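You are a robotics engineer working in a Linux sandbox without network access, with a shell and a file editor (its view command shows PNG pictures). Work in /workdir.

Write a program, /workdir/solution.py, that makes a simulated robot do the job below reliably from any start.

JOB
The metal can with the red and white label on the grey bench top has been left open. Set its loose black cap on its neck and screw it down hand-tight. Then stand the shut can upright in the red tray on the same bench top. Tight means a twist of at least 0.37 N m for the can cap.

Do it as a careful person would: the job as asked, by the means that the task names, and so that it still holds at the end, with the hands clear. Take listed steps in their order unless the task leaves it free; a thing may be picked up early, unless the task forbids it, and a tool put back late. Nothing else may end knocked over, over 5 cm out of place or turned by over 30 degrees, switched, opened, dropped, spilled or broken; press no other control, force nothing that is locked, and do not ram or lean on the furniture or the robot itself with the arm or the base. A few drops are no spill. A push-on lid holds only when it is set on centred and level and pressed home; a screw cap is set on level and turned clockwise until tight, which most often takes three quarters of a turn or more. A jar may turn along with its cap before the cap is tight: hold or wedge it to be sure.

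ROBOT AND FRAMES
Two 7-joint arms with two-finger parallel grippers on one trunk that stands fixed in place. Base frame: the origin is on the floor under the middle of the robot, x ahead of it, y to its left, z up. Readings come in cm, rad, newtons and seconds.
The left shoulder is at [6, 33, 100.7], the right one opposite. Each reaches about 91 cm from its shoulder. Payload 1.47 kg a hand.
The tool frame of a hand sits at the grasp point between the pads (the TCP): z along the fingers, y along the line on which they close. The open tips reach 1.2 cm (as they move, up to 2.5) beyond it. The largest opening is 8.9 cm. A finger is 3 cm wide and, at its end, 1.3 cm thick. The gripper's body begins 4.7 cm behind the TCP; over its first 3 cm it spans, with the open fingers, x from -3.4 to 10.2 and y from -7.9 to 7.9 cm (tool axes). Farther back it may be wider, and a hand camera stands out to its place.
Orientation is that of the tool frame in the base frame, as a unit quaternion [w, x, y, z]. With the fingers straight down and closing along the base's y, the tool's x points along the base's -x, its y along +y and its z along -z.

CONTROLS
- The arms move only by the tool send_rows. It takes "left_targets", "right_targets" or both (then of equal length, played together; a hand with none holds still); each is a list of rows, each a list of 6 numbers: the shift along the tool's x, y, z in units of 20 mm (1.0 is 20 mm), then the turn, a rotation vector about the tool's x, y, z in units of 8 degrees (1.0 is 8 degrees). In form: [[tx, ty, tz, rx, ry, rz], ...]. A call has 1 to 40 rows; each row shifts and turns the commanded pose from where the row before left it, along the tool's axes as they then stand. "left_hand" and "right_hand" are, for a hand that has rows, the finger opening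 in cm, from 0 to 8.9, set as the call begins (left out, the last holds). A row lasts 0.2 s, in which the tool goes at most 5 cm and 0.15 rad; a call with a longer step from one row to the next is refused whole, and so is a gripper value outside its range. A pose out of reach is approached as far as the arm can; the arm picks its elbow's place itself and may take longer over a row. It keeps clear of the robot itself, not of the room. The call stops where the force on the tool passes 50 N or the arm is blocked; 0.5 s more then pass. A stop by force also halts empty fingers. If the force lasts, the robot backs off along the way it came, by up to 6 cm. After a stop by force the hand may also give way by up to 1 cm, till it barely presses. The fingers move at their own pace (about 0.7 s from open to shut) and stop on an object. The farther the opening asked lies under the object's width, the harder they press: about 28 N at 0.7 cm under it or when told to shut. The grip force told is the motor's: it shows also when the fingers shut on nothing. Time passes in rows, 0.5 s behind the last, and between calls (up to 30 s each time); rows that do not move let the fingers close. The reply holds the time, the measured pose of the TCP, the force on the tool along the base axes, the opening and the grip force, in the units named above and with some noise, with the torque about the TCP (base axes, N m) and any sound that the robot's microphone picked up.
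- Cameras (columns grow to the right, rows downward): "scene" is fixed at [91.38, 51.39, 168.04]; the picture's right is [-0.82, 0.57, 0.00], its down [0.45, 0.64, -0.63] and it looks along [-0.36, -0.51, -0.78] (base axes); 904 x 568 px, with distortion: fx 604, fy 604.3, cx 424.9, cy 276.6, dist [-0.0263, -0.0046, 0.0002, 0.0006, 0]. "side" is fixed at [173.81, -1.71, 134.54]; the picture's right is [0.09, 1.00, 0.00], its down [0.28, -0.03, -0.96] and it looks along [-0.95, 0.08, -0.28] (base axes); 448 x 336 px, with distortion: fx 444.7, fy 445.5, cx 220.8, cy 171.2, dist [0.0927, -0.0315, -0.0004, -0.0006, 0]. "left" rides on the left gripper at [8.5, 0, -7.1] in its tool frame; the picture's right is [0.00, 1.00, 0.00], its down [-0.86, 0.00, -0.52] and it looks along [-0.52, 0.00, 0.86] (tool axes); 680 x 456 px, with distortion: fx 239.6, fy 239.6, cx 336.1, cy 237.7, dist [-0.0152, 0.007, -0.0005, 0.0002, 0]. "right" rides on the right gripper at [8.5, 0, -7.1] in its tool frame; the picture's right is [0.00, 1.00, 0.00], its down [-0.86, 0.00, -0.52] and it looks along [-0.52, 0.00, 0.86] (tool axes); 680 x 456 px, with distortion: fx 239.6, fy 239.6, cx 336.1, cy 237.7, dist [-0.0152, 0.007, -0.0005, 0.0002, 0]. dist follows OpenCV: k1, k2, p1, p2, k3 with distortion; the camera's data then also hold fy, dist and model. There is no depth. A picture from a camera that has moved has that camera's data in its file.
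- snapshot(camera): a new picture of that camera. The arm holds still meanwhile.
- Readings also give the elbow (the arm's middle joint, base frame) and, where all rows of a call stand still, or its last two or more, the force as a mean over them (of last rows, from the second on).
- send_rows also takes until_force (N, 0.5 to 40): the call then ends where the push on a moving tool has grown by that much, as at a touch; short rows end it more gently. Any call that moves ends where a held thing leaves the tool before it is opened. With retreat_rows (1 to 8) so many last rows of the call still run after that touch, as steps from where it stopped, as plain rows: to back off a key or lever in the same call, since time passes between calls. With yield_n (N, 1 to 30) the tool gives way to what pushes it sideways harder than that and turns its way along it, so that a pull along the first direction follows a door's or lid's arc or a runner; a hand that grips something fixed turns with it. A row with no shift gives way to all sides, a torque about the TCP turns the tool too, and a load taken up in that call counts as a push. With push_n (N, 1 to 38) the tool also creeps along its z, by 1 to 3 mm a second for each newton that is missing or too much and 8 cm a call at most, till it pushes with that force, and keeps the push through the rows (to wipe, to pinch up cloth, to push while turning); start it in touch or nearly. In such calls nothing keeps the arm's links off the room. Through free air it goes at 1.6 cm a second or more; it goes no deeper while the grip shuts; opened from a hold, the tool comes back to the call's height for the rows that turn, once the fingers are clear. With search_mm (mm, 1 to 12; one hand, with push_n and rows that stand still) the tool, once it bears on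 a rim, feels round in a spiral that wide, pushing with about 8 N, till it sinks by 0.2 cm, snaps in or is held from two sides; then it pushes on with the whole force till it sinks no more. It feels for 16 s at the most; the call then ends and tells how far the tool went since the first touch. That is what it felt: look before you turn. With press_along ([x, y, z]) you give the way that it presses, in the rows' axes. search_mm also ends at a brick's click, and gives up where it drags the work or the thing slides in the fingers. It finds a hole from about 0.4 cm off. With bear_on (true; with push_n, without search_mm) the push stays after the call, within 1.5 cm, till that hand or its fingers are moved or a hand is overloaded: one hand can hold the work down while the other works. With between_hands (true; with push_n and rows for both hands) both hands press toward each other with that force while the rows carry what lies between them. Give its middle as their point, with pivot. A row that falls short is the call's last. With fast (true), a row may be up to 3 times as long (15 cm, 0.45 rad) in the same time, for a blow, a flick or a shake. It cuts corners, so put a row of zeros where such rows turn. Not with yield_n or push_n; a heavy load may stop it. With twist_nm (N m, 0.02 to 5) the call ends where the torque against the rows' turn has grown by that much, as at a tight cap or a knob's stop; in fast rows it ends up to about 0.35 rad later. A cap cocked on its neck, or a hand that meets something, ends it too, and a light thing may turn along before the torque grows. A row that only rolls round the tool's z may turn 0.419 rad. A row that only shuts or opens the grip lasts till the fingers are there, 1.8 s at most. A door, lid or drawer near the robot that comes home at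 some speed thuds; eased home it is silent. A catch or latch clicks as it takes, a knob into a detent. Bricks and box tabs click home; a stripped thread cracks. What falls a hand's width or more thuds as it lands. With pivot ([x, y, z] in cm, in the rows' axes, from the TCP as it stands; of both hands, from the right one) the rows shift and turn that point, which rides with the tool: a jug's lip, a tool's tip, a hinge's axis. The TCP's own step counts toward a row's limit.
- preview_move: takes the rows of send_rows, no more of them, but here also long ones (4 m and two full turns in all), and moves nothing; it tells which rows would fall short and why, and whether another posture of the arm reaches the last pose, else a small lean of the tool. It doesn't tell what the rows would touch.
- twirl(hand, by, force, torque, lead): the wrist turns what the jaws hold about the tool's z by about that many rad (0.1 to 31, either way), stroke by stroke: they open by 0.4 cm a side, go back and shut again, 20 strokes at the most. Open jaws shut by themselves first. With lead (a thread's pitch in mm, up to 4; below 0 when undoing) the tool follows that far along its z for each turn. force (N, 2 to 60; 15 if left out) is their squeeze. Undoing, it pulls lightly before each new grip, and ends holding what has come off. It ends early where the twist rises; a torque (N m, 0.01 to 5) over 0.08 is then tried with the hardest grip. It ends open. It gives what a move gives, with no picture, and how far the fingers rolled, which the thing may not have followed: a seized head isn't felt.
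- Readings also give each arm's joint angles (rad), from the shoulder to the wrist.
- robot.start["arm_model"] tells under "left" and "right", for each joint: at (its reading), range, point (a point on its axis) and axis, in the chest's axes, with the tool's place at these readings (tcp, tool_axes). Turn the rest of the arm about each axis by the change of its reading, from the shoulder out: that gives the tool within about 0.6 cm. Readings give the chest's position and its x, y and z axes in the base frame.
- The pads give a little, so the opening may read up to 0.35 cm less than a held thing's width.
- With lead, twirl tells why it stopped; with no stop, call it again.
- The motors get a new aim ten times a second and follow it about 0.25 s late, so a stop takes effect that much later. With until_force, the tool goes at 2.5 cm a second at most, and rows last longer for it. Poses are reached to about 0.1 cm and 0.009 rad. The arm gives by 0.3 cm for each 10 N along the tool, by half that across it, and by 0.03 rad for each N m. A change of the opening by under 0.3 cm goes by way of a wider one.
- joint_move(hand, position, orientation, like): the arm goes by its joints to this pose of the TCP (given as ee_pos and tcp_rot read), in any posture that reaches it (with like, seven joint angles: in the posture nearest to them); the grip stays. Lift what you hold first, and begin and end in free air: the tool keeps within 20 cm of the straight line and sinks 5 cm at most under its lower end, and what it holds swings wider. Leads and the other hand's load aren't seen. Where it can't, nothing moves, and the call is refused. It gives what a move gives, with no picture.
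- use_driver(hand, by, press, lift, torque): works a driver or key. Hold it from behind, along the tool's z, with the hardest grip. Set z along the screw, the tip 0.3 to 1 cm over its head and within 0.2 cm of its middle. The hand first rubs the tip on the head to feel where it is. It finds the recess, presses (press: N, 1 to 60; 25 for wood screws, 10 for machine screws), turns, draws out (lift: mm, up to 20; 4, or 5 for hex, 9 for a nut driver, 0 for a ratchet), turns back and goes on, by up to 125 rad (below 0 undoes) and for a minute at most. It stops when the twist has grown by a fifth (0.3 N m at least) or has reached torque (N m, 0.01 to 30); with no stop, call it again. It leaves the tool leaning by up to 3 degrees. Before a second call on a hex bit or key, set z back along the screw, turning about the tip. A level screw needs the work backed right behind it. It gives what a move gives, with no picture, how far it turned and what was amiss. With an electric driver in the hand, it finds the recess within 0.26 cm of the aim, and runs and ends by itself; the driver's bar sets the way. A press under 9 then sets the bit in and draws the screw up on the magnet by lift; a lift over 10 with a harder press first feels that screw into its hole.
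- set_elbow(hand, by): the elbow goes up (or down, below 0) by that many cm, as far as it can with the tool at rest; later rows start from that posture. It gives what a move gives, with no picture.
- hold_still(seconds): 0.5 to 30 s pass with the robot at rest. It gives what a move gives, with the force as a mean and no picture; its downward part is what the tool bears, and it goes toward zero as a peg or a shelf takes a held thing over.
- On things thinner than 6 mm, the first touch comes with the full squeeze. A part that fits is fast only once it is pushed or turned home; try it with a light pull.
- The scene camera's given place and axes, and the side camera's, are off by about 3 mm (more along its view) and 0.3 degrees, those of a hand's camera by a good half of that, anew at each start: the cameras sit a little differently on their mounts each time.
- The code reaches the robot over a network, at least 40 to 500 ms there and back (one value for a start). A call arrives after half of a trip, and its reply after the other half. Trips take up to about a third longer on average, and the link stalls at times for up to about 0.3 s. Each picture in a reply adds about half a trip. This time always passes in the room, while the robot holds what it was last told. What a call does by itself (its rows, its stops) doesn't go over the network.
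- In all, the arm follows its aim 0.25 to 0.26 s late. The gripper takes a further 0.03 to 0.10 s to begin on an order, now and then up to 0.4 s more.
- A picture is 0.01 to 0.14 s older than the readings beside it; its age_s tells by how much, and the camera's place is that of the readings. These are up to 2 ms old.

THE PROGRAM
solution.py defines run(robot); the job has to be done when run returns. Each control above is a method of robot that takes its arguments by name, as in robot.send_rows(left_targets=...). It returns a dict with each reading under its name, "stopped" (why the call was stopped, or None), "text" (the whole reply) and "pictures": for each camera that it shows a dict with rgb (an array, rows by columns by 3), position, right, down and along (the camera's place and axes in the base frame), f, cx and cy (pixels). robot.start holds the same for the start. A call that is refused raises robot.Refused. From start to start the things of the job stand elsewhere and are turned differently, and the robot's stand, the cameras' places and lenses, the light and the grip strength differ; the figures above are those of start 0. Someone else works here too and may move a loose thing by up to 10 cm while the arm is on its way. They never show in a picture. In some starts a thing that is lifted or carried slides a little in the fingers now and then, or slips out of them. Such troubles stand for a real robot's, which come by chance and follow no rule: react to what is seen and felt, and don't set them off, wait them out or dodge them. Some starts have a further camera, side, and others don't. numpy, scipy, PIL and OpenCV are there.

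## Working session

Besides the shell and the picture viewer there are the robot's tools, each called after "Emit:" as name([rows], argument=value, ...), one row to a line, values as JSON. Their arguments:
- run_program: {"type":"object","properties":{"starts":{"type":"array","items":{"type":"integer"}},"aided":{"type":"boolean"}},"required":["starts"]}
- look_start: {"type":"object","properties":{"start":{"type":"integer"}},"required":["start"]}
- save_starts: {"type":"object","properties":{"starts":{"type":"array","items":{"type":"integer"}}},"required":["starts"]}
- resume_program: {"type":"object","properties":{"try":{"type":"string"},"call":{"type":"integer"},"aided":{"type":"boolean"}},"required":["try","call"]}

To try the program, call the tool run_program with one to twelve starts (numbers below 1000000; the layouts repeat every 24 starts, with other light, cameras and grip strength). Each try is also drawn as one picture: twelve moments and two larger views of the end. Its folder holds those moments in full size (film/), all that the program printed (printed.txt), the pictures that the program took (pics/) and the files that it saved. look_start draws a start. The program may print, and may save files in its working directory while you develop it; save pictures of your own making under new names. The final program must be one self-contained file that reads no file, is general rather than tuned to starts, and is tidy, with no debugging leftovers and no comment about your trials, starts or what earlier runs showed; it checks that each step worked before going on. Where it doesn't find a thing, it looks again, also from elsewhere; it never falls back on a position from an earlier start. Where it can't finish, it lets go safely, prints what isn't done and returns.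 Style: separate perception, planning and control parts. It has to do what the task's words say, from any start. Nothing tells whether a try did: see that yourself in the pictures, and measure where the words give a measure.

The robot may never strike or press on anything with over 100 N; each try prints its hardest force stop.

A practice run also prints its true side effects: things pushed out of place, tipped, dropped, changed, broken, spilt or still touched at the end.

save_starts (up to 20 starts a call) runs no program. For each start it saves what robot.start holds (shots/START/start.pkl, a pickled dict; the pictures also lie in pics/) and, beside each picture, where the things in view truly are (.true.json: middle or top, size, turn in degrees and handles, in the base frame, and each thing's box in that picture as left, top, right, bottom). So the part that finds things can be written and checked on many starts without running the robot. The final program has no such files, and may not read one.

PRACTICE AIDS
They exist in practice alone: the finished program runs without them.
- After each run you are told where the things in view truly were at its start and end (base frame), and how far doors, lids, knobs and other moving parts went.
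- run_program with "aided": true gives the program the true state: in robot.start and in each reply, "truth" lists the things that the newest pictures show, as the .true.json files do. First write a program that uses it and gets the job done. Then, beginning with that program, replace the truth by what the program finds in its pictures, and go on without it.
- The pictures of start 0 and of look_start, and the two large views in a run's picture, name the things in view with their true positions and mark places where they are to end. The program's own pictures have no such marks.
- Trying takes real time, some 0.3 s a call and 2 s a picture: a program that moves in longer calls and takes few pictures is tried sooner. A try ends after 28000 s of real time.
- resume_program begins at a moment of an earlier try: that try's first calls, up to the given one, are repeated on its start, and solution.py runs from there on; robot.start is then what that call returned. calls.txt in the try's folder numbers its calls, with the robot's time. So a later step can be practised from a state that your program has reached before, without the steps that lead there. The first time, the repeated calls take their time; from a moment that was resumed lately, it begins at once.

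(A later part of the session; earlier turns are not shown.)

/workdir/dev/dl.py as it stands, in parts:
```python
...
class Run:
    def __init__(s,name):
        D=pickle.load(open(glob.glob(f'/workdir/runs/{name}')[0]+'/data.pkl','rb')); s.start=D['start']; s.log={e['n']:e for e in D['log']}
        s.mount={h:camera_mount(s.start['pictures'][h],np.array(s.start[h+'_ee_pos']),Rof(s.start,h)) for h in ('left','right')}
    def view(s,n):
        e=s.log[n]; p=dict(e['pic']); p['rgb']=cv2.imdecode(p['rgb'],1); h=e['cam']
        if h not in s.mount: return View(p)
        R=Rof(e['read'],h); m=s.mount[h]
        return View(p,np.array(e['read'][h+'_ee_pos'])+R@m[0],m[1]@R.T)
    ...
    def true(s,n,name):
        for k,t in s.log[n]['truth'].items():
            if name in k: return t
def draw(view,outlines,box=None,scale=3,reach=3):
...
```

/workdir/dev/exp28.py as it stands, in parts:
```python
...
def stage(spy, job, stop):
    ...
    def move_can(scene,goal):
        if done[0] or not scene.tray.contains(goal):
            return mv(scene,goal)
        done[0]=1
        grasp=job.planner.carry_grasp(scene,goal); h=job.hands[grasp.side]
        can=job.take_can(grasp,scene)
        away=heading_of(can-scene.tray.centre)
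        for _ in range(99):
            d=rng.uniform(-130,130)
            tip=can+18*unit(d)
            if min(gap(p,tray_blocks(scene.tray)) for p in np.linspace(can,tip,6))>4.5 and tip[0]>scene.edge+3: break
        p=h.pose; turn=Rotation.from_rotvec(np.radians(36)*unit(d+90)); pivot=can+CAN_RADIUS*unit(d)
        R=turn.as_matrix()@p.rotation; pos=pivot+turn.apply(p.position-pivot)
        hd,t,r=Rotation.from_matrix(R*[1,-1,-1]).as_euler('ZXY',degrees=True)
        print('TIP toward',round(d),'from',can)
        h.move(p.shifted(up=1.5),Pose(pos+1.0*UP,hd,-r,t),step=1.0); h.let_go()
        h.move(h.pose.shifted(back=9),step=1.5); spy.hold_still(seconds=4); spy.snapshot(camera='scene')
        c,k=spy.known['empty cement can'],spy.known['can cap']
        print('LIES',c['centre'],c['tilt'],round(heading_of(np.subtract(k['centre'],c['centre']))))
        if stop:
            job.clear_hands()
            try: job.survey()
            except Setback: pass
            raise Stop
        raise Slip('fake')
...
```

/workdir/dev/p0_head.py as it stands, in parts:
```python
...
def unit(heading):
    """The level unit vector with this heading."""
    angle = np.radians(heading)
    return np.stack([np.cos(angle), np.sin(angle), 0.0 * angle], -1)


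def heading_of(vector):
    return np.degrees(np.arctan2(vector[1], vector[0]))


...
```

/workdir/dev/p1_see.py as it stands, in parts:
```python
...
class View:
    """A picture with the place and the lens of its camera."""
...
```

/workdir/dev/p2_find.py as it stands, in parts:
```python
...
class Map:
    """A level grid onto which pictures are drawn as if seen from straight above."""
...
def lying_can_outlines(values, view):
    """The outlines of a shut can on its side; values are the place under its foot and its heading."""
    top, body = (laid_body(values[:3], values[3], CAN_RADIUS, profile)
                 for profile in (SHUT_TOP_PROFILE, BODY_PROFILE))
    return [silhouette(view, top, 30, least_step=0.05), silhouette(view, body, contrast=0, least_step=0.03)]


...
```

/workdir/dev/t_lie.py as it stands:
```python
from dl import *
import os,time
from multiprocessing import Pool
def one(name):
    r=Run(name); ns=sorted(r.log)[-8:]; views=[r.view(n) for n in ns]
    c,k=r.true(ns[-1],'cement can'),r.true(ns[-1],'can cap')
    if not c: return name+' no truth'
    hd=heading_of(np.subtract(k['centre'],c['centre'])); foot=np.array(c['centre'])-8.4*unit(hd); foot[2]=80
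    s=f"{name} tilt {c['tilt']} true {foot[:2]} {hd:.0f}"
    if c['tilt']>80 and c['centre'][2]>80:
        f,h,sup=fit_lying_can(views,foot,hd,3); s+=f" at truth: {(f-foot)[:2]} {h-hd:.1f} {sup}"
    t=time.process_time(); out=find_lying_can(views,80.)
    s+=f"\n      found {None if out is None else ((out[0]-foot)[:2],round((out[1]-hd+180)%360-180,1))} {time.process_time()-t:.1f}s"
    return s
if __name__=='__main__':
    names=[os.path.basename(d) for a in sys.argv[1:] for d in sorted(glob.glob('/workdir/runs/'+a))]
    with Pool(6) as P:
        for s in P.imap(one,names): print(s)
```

```bash
cd /workdir/dev; python3 t_lie.py '060_start440' '060_start456'; sed -n '/^TIP/,$p' ../runs/060_start450/log.txt | grep -v "find_thing\|find_tray\|preview" | cut -c1-210 | head -150
```

```text
060_start440 tilt 90 true [79.12 12.69] 28 at truth: [-0.06  0.15] -0.6 [0.35 0.31 0.41 0.09 0.36 0.3  0.35 0.43]
      found None 17.2s
060_start456 tilt 90 true [88.69  9.38] -77 at truth: [0.09 0.07] -0.1 [0.46 0.22 0.51 0.33 0.47 0.36 0.41 0.62]
      found None 17.6s
TIP toward 20 from [76.14 15.45 80.  ]
  #119 [264] l send_ 9  p=[82.06 17.92 91.97] F=[ 0.  0. -0.] Tz=-0.01 w=7.89 q=[-0.4  1.5  1.7  1.  -1.4  1.2  0.5] ez=104  
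        TRUE ment can [81.5, 17.4, 90.3] 36 -13.0
        TRUE can cap [85.9, 19.0, 96.7] 36 -1.0
  #120 [266] l send_ 3 {'left_hand': 8.9} p=[82.02 17.93 91.96] F=[0. 1. 0.] Tz=-0.01 w=8.89 q=[-0.4  1.5  1.7  1.  -1.4  1.2  0.5] ez=104  ['heard: thud']
        TRUE ment can [87.2, 16.1, 84.0] 90 -44.0
        TRUE can cap [95.1, 17.1, 84.0] 90 96.0
  #121 [267] l send_ 6  p=[78.76 21.14 99.73] F=[-1.  1.  1.] Tz=0.02 w=8.89 q=[-0.6  1.4  1.8  1.1 -1.4  1.3  0.5] ez=108  
        TRUE ment can [87.2, 16.1, 84.0] 90 -34.0
  #122 [272] r hold_ 0 {'seconds': 4} p=[ 49.86 -47.81 118.04] F=[-0.  0.  0.] Tz=0.01 w=8.9 q=[-1.7  1.6  2.4  2.  -1.2  1.5  0. ] ez=105  
  #123 snap scene
LIES [87.2, 16.1, 84.0] 90 7
Setback: fake
== clear_hands
  #124 [274] r joint 0  p=[ 50.07 -47.98 118.03] F=[-1.  0. -0.] Tz=0.0 w=8.9 q=[-2.2  1.   2.2  2.1 -0.5  1.  -0.3] ez=118  
  #125 [275] r set_e 0 {'by': np.float64(-14.030000000000001)} p=[ 50.03 -47.9  118.01] F=[-1.  1.  1.] Tz=-0.03 w=8.9 q=[-1.7  1.6  2.4  2.  -1.2  1.5  0. ] ez=105  
  #126 [277] l send_ 6  p=[ 75.93  23.99 106.6 ] F=[0. 1. 1.] Tz=-0.03 w=8.89 q=[-0.7  1.3  1.9  1.2 -1.3  1.4  0.5] ez=111  
  #127 [278] l send_ 1  p=[ 75.93  23.98 106.61] F=[ 1.  0. -1.] Tz=-0.01 w=8.89 q=[-0.7  1.3  1.9  1.2 -1.3  1.4  0.5] ez=111  
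  #128 [281] l send_ 13 {'left_hand': 8.9} p=[ 50.07  48.15 118.  ] F=[1. 0. 0.] Tz=0.01 w=8.89 q=[-1.7  1.6  2.4  2.  -1.2  1.6  0. ] ez=104  
  #129 [282] l joint 0  p=[ 49.98  48.01 118.1 ] F=[-1. -2.  0.] Tz=0.02 w=8.89 q=[-2.2  1.   2.2  2.1 -0.5  1.  -0.3] ez=119  
  #130 [284] l set_e 0 {'by': np.float64(-14.39)} p=[ 50.02  48.04 118.09] F=[-0. -1. -0.] Tz=-0.02 w=8.89 q=[-1.7  1.6  2.4  2.  -1.2  1.6  0. ] ez=104  
== survey
  #131 [287] r send_ 10  p=[ 54.03 -20.14 116.08] F=[1. 0. 0.] Tz=-0.01 w=8.9 q=[-1.3  1.1  2.3  2.1 -1.3  1.3  0.8] ez=117  
  #132 [289] l send_ 9  p=[ 54.    23.94 115.98] F=[-1.  0. -0.] Tz=0.02 w=8.89 q=[-1.4  1.2  2.3  2.1 -1.3  1.4  0.8] ez=116  
  #133 snap right
  #134 snap left
      read_scene -> None (2.3s)
  #135 [294] r send_ 6  p=[ 66.05 -31.91 115.9 ] F=[0. 1. 0.] Tz=-0.02 w=8.9 q=[-1.2  1.1  2.   1.7 -1.3  1.4  0.5] ez=117  
  #136 [296] l send_ 7  p=[ 52.07  43.93 115.86] F=[ 0. -0. -0.] Tz=0.04 w=8.89 q=[-1.7  1.4  2.4  2.2 -1.3  1.5  0.5] ez=108  
  #137 snap right
  #138 snap left
      read_scene -> None (4.9s)
  #139 [304] r send_ 12  p=[ 51.77  -1.99 115.95] F=[-1. -1. -0.] Tz=-0.01 w=8.9 q=[-0.9  0.9  2.1  2.  -1.3  1.2  0.9] ez=122  
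  #140 [307] l send_ 6  p=[ 67.99  36.12 116.07] F=[ 1. -0. -0.] Tz=0.01 w=8.89 q=[-1.1  1.1  2.   1.6 -1.4  1.4  0.6] ez=116  
  #141 snap right
  #142 snap left
      read_scene -> None (6.8s)
  #143 [317] r send_ 14  p=[ 54.05 -41.97 116.09] F=[-1.  0. -1.] Tz=0.03 w=8.9 q=[-1.7  1.4  2.3  2.1 -1.3  1.4  0.4] ez=110  
  #144 [320] l send_ 11  p=[ 69.93   3.93 115.98] F=[-0. -1.  0.] Tz=0.0 w=8.89 q=[-0.4  1.   1.8  1.3 -1.5  1.4  0.7] ez=118  
  #145 snap right
  #146 snap left
      find_lying_can -> (array([78.84, 15.02, 80.  ]), np.float64(7.0991448492065015)) (19.2s)
      read_scene -> Scene(bench=np.float64(80.0), edge=59.75, tray=Tray(centre=array([70.77, 30.46, 79.98]), heading=np.float64(22.84329100467401)), can=array([78.84, 15.02, 80.  ]), cap=None, cap_axis=None, ca
== right_can
  #147 [351] r send_ 3  p=[ 50.13 -47.89 117.95] F=[-0. -0. -1.] Tz=0.01 w=8.9 q=[-1.7  1.6  2.4  2.  -1.2  1.5  0. ] ez=105  
  #148 [353] l send_ 5  p=[ 74.84  14.33 110.16] F=[-0.  0. -1.] Tz=-0.01 w=8.89 q=[-0.4  1.   1.6  1.1 -1.5  1.5  0.9] ez=117  
  #149 [355] l send_ 5 {'left_hand': 8.9} p=[74.81 14.58 95.13] F=[-0.  0. -1.] Tz=0.04 w=8.89 q=[-0.5  1.2  1.5  1.4 -1.6  1.3  1.1] ez=112  
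  #150 snap left
  #151 [356] l send_ 2  p=[77.89 15.04 90.1 ] F=[ 0. -0.  0.] Tz=0.01 w=8.89 q=[-0.5  1.3  1.4  1.3 -1.7  1.2  1.1] ez=109  
  #152 [359] l send_ 7 {'until_force': 4} p=[81.11 15.32 84.42] F=[0. 0. 1.] Tz=0.02 w=8.89 q=[-0.4  1.4  1.4  1.2 -1.7  1.2  1. ] ez=106  
  #153 [361] l send_ 4 {'left_hand': 0.0} p=[81.1  15.28 84.39] F=[-1.  1.  1.] Tz=-0.02 w=7.89 q=[-0.4  1.4  1.4  1.2 -1.7  1.2  1. ] ez=105  
        TRUE ment can [87.2, 16.0, 84.0] 90 -54.0
  #154 [365] l send_ 17  p=[67.69 -2.03 86.05] F=[ 1.  1. -1.] Tz=0.03 w=7.89 q=[-0.4  1.4  1.5  1.6 -1.7  1.   0.6] ez=105  
        TRUE ment can [72.5, -5.8, 85.7] 89 -85.0
        TRUE can cap [78.8, -10.7, 85.7] 89 49.0
  #155 [366] l send_ 5 {'until_force': 3} p=[67.69 -2.08 84.42] F=[ 1.  0. -0.] Tz=-0.01 w=7.89 q=[-0.4  1.4  1.5  1.6 -1.7  1.   0.6] ez=105 stopped in row 5 (left hand): the force on the tool changed by as mu
        TRUE ment can [72.5, -5.9, 84.0] 90 -95.0
        TRUE can cap [78.8, -10.9, 84.0] 90 51.0
  #156 [368] l send_ 3 {'left_hand': 8.9} p=[67.63 -2.05 84.4 ] F=[ 0. -0.  0.] Tz=0.0 w=8.87 q=[-0.4  1.4  1.5  1.6 -1.7  1.   0.6] ez=105  
        TRUE ment can [72.9, -5.5, 83.9] 90 -127.0
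        TRUE can cap [79.2, -10.4, 84.0] 90 41.0
== clear_hands
  #157 [370] r joint 0  p=[ 49.98 -47.91 118.02] F=[-0.  0.  0.] Tz=0.02 w=8.9 q=[-2.2  1.   2.2  2.1 -0.5  1.  -0.3] ez=118  
        TRUE can cap [79.4, -10.1, 83.9] 90 -127.0
  #158 [372] r set_e 0 {'by': np.float64(-14.269999999999996)} p=[ 50.08 -47.89 118.04] F=[ 1. -1.  0.] Tz=0.0 w=8.9 q=[-1.7  1.6  2.4  2.  -1.2  1.6  0. ] ez=104  
        TRUE ment can [73.1, -5.3, 83.9] 90 -127.0
  #159 [373] l send_ 6  p=[64.45  0.36 91.31] F=[-0.  0. -0.] Tz=0.0 w=8.87 q=[-0.6  1.3  1.6  1.7 -1.6  1.1  0.6] ez=109  
  #160 [375] l send_ 5  p=[ 64.54   0.43 105.04] F=[ 0. -0.  0.] Tz=-0.01 w=8.87 q=[-0.5  1.1  1.8  1.5 -1.4  1.3  0.5] ez=114  
  #161 [379] l send_ 18 {'left_hand': 8.9} p=[ 49.82  47.88 118.  ] F=[ 0. -1.  0.] Tz=0.03 w=8.87 q=[-1.7  1.6  2.4  2.  -1.2  1.5  0. ] ez=105  
  #162 [380] l joint 0  p=[ 49.98  47.96 117.93] F=[-0. -0. -0.] Tz=0.0 w=8.87 q=[-2.2  1.   2.2  2.1 -0.5  1.  -0.3] ez=118  
  #163 [382] l set_e 0 {'by': np.float64(-14.099999999999994)} p=[ 50.01  47.94 117.98] F=[ 0.  1. -1.] Tz=-0.02 w=8.87 q=[-1.7  1.6  2.4  2.  -1.2  1.5  0. ] ez=105  
== survey
  #164 [384] r send_ 10  p=[ 54.14 -20.08 116.07] F=[-0. -0.  0.] Tz=0.0 w=8.9 q=[-1.3  1.1  2.3  2.1 -1.3  1.4  0.8] ez=116  
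  #165 [387] l send_ 9  p=[ 54.02  24.07 116.07] F=[ 0. -0.  0.] Tz=-0.01 w=8.87 q=[-1.4  1.1  2.3  2.1 -1.3  1.3  0.8] ez=117  
  #166 snap right
  #167 snap left
      read_scene -> None (2.6s)
  #168 [392] r send_ 6  p=[ 65.98 -31.97 116.05] F=[-1. -0. -0.] Tz=0.04 w=8.9 q=[-1.2  1.1  2.1  1.7 -1.3  1.4  0.5] ez=116  
  #169 [394] l send_ 7  p=[ 51.97  44.03 116.1 ] F=[-0.  0.  0.] Tz=-0.01 w=8.87 q=[-1.7  1.4  2.3  2.2 -1.3  1.4  0.5] ez=110  
  #170 snap right
  #171 snap left
      read_scene -> None (4.6s)
  #172 [402] r send_ 12  p=[ 51.92  -2.16 115.84] F=[ 0. -1. -1.] Tz=0.06 w=8.9 q=[-0.9  0.9  2.1  2.  -1.3  1.3  0.9] ez=120  
  #173 [404] l send_ 6  p=[ 68.02  36.14 116.02] F=[-0.  0. -1.] Tz=0.0 w=8.87 q=[-1.2  1.   2.   1.6 -1.3  1.4  0.6] ez=117  
  #174 snap right
  #175 snap left
      read_scene -> None (7.3s)
  #176 [415] r send_ 14  p=[ 53.99 -41.99 116.07] F=[ 1.  1. -0.] Tz=-0.01 w=8.9 q=[-1.6  1.4  2.3  2.1 -1.4  1.5  0.5] ez=108  
  #177 [419] l send_ 11  p=[ 70.08   4.08 115.84] F=[1. 0. 1.] Tz=-0.01 w=8.87 q=[-0.4  0.9  1.7  1.3 -1.4  1.3  0.7] ez=119  
  #178 snap right
  #179 snap left
      find_lying_can -> (array([66.23, -0.35, 80.  ]), np.float64(324.1069945438814)) (15.6s)
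      read_scene -> Scene(bench=np.float64(80.0), edge=59.75, tray=Tray(centre=array([70.79, 30.5 , 79.94]), heading=np.float64(22.869074179248997)), can=array([66.23, -0.35, 80.  ]), cap=None, cap_axis=None, c
== right_can
  #180 [447] l send_ 17  p=[ 49.82  47.97 118.13] F=[-0.  0. -0.] Tz=-0.01 w=8.87 q=[-1.7  1.6  2.4  2.  -1.2  1.5  0. ] ez=105  
  #181 [451] r send_ 12  p=[ 69.71 -12.54 109.94] F=[0. 0. 0.] Tz=-0.03 w=8.9 q=[-0.3  1.1  1.6  0.7 -1.   1.7  1.2] ez=115  
  #182 [453] r send_ 5 {'right_hand': 8.9} p=[ 73.63 -11.02  96.01] F=[-1.  1. -0.] Tz=0.03 w=8.9 q=[-0.3  1.3  1.6  0.9 -1.1  1.5  1.2] ez=109  
  #183 snap right
  #184 [454] r send_ 2  p=[74.37 -9.25 90.45] F=[-1.  0. -0.] Tz=0.0 w=8.9 q=[-0.3  1.4  1.5  0.9 -1.1  1.4  1.2] ez=107  
  #185 [458] r send_ 7 {'until_force': 4} p=[74.6  -6.73 84.62] F=[-0.  0. -0.] Tz=0.01 w=8.9 q=[-0.3  1.5  1.5  0.9 -1.2  1.3  1.2] ez=104  
  #186 [460] r send_ 4 {'right_hand': 0.0} p=[74.59 -6.72 84.64] F=[0. 0. 0.] Tz=-0.01 w=7.92 q=[-0.3  1.5  1.5  0.9 -1.2  1.3  1.2] ez=104  
  #187 [465] r send_ 24  p=[72.23 -0.69 93.43] F=[ 0. -0. -2.] Tz=-0.02 w=7.7 q=[-0.6  1.2  1.3  1.8 -3.   0.6  1.9] ez=109  
        TRUE ment can [72.5, -0.6, 91.5] 2 -18.0
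        TRUE can cap [72.7, -0.4, 99.4] 2 -8.0
  #188 [467] r send_ 8 {'until_force': 3} p=[71.98 -0.26 90.41] F=[ 0. -0.  0.] Tz=0.0 w=7.7 q=[-0.6  1.5  1.4  1.8 -3.1  0.7  1.7] ez=102 stopped in row 8 (right hand): the force on the tool changed by as much
        TRUE ment can [72.2, -0.2, 88.5] 2 -18.0
        TRUE can cap [72.5, 0.0, 96.4] 2 -8.0
  #189 [468] r send_ 3 {'right_hand': 8.9} p=[71.98 -0.25 90.41] F=[1. 0. 1.] Tz=0.0 w=8.89 q=[-0.6  1.5  1.4  1.8 -3.1  0.7  1.7] ez=102  
        TRUE ment can [72.0, -0.4, 88.4] 0 -18.0
        TRUE can cap [72.0, -0.4, 96.4] 0 -8.0
== clear_hands
  #190 [470] r send_ 6  p=[64.87 -3.65 91.95] F=[ 1. -1.  0.] Tz=0.01 w=8.89 q=[-0.8  1.4  1.4  2.1 -3.   0.8  1.7] ez=104  
  #191 [472] r send_ 5  p=[ 64.99  -3.61 104.96] F=[ 1. -0.  1.] Tz=0.0 w=8.89 q=[-0.9  1.2  1.6  2.1 -2.7  0.8  1.5] ez=110  
  #192 [476] r send_ 17 {'right_hand': 8.9} p=[ 50.   -48.14 117.99] F=[ 0. -0.  0.] Tz=-0.04 w=8.89 q=[-2.   1.3  2.3  2.  -0.9  1.2 -0.1] ez=111  
  #193 [477] r joint 0  p=[ 50.01 -47.96 118.01] F=[-0. -0.  0.] Tz=0.01 w=8.89 q=[-2.2  1.   2.2  2.1 -0.5  1.  -0.3] ez=118  
  #194 [478] r set_e 0 {'by': np.float64(-14.079999999999998)} p=[ 50.05 -48.   118.  ] F=[0. 2. 0.] Tz=0.0 w=8.89 q=[-1.7  1.6  2.4  2.  -1.2  1.5  0. ] ez=105  
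  #195 [480] l joint 0  p=[ 50.03  47.94 117.99] F=[-1. -0.  0.] Tz=0.07 w=8.87 q=[-2.2  1.   2.2  2.1 -0.5  1.  -0.3] ez=119  
  #196 [481] l set_e 0 {'by': np.float64(-14.409999999999997)} p=[ 50.06  48.   117.99] F=[-0. -0.  0.] Tz=0.0 w=8.87 q=[-1.7  1.6  2.4  2.  -1.2  1.6  0.1] ez=104  
== survey
  #197 [484] r send_ 10  p=[ 54.04 -20.06 116.05] F=[ 0. -0.  0.] Tz=0.01 w=8.89 q=[-1.4  1.1  2.3  2.1 -1.3  1.3  0.8] ez=118  
  #198 [486] l send_ 9  p=[ 53.96  24.02 116.08] F=[ 1. -0.  0.] Tz=-0.02 w=8.87 q=[-1.4  1.2  2.3  2.1 -1.4  1.4  0.8] ez=115  
  #199 snap right
  #200 snap left
      read_scene -> Scene(bench=np.float64(80.0), edge=59.75, tray=Tray(centre=array([70.81, 30.45, 79.99]), heading=np.float64(22.776384973482532)), can=array([72.08, -0.3 , 80.  ]), cap=None, cap_axis=None, c
== move_can
== take_can
  #201 [493] l send_ 9  p=[ 49.87  47.95 118.01] F=[-0. -1.  0.] Tz=-0.01 w=8.87 q=[-1.7  1.6  2.4  2.  -1.2  1.6  0. ] ez=104  
  #202 [494] r send_ 6  p=[ 62.16  -7.01 109.92] F=[-0.  0.  1.] Tz=-0.01 w=8.89 q=[-1.   1.2  1.9  2.  -1.7  0.8  0.7] ez=114  
  #203 [496] r send_ 3 {'right_hand': 8.9} p=[ 62.11  -7.21 101.75] F=[-1. -0.  1.] Tz=-0.02 w=8.89 q=[-1.   1.2  1.7  2.1 -1.9  0.7  0.8] ez=111  
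  #204 snap right
  #205 [497] r send_ 3  p=[64.89 -5.24 96.04] F=[ 0. -1.  0.] Tz=0.03 w=8.89 q=[-0.9  1.3  1.6  2.  -2.   0.7  0.9] ez=108  
  #206 snap right
      refine_can_from_side -> [72.13 -0.27 80.  ] (0.0s)
      tray_has_moved -> False (0.1s)
  #207 [499] r send_ 2  p=[66.91 -3.94 94.1 ] F=[ 1. -0.  0.] Tz=0.01 w=8.89 q=[-0.8  1.3  1.5  1.9 -2.1  0.7  0.9] ez=107  
  #208 [502] r send_ 7 {'until_force': 4} p=[71.74 -0.64 90.2 ] F=[ 0. -0. -0.] Tz=-0.03 w=8.89 q=[-0.6  1.4  1.4  1.7 -2.1  0.6  0.9] ez=104  
  #209 [504] r send_ 4 {'right_hand': 0.0} p=[71.73 -0.61 90.23] F=[-0.  1.  0.] Tz=0.01 w=7.9 q=[-0.6  1.4  1.4  1.7 -2.1  0.6  0.9] ez=104  
  #210 [504] r send_ 1  p=[71.59 -0.59 91.4 ] F=[ 1. -1. -1.] Tz=-0.03 w=7.9 q=[-0.6  1.4  1.5  1.7 -2.1  0.7  0.8] ez=105  
        TRUE ment can [71.9, -0.4, 89.6] 0 -18.0
        TRUE can cap [72.0, -0.4, 97.5] 0 -8.0
  #211 [507] r send_ 11  p=[75.79 15.01 91.68] F=[-0. -1.  1.] Tz=-0.01 w=7.77 q=[-0.   1.5  1.5  1.1 -2.   0.7  0.7] ez=103  
        TRUE ment can [75.6, 14.8, 88.4] 0 -7.0
        TRUE can cap [75.5, 14.8, 96.4] 0 3.0
  #212 [508] r send_ 5 {'until_force': 3} p=[75.79 14.98 91.67] F=[-0. -0.  0.] Tz=-0.02 w=7.77 q=[-0.   1.5  1.5  1.1 -2.   0.7  0.7] ez=102 stopped in row 2 (right hand): the force on the tool changed by as m
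  #213 [510] r send_ 3 {'right_hand': 8.9} p=[75.8  14.98 91.68] F=[-0.  1.  0.] Tz=0.04 w=8.87 q=[-0.   1.5  1.5  1.1 -2.   0.7  0.7] ez=102  
== clear_hands
  #214 [512] r send_ 6  p=[70.3  11.35 96.25] F=[ 0.  1. -0.] Tz=0.0 w=8.87 q=[-0.3  1.3  1.5  1.5 -2.   0.8  0.9] ez=107  
  #215 [513] r send_ 3  p=[ 70.3   11.46 105.  ] F=[-0.  0.  0.] Tz=-0.01 w=8.87 q=[-0.2  1.2  1.6  1.4 -1.9  0.9  0.8] ez=110  
  #216 [518] r send_ 22 {'right_hand': 8.9} p=[ 50.21 -48.13 117.97] F=[-1. -0.  0.] Tz=0.01 w=8.87 q=[-1.8  1.5  2.4  2.  -1.1  1.5  0. ] ez=106  
  #217 [519] r joint 0  p=[ 50.03 -47.98 118.04] F=[1. 0. 0.] Tz=0.0 w=8.87 q=[-2.2  1.   2.2  2.1 -0.5  1.  -0.3] ez=118  
```

View /workdir/runs/060_start440/film.png

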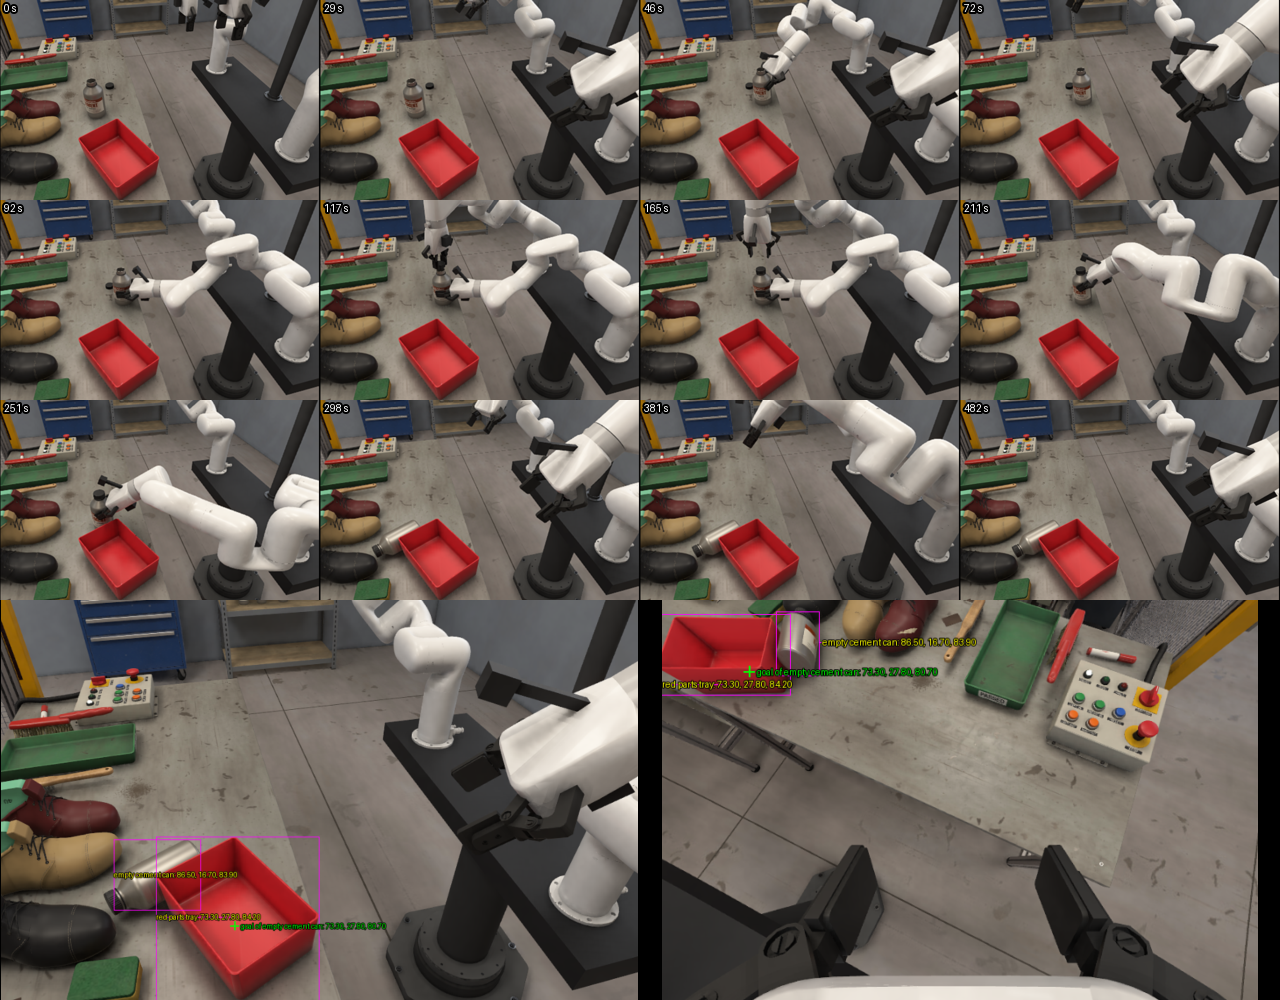

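```bash
cd /workdir/dev; cat > t_lie2.py <<'E'
from dl import *
rows=[]
for name in sys.argv[1:]:
    r=Run(name); ns=sorted(r.log)[-8:]; views=[r.view(n) for n in ns]
    c,k=r.true(ns[-1],'cement can'),r.true(ns[-1],'can cap')
    hd=heading_of(np.subtract(k['centre'],c['centre'])); foot=np.array(c['centre'])-8.4*unit(hd); foot[2]=80
    ims=[draw(v,lying_can_outlines(np.append(foot,hd),v),(np.array(c['centre']),50),4) for v in views]
    rows+= [np.hstack(ims[:4]),np.hstack(ims[4:])]
cv2.imwrite('../pics/lie2.png',np.vstack(rows))
E
python3 t_lie2.py 060_start440 060_start456
python3 - <<'E'
import sys; sys.path.insert(0,'/workdir/dev')
from dl import *
ims=[]
for name in ['060_start440','060_start446','060_start455','060_start443']:
    r=Run(name); v=View(r.start['pictures']['scene']); g=Map(0.25)
    im,sh=g.draw(v,v.rgb,80.); im=(im*sh[...,None])[::-1,::-1].copy()[...,::-1].copy()
    im=cv2.resize(im,None,fx=1.5,fy=1.5)
    for x in range(50,101,10):
        y=int((104-x)*6); cv2.line(im,(0,y),(im.shape[1],y),(0,255,255),1); cv2.putText(im,str(x),(0,y),0,.4,(255,255,255))
    for yy in range(-60,71,20):
        x=int((72-yy)*6); cv2.line(im,(x,0),(x,im.shape[0]),(0,255,255),1); cv2.putText(im,str(yy),(x,im.shape[0]-4),0,.4,(255,255,255))
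    ims.append(im)
cv2.imwrite('/workdir/pics/top.png',np.vstack([np.hstack(ims[:2]),np.hstack(ims[2:])]))
E
```

```text
(no output)
```

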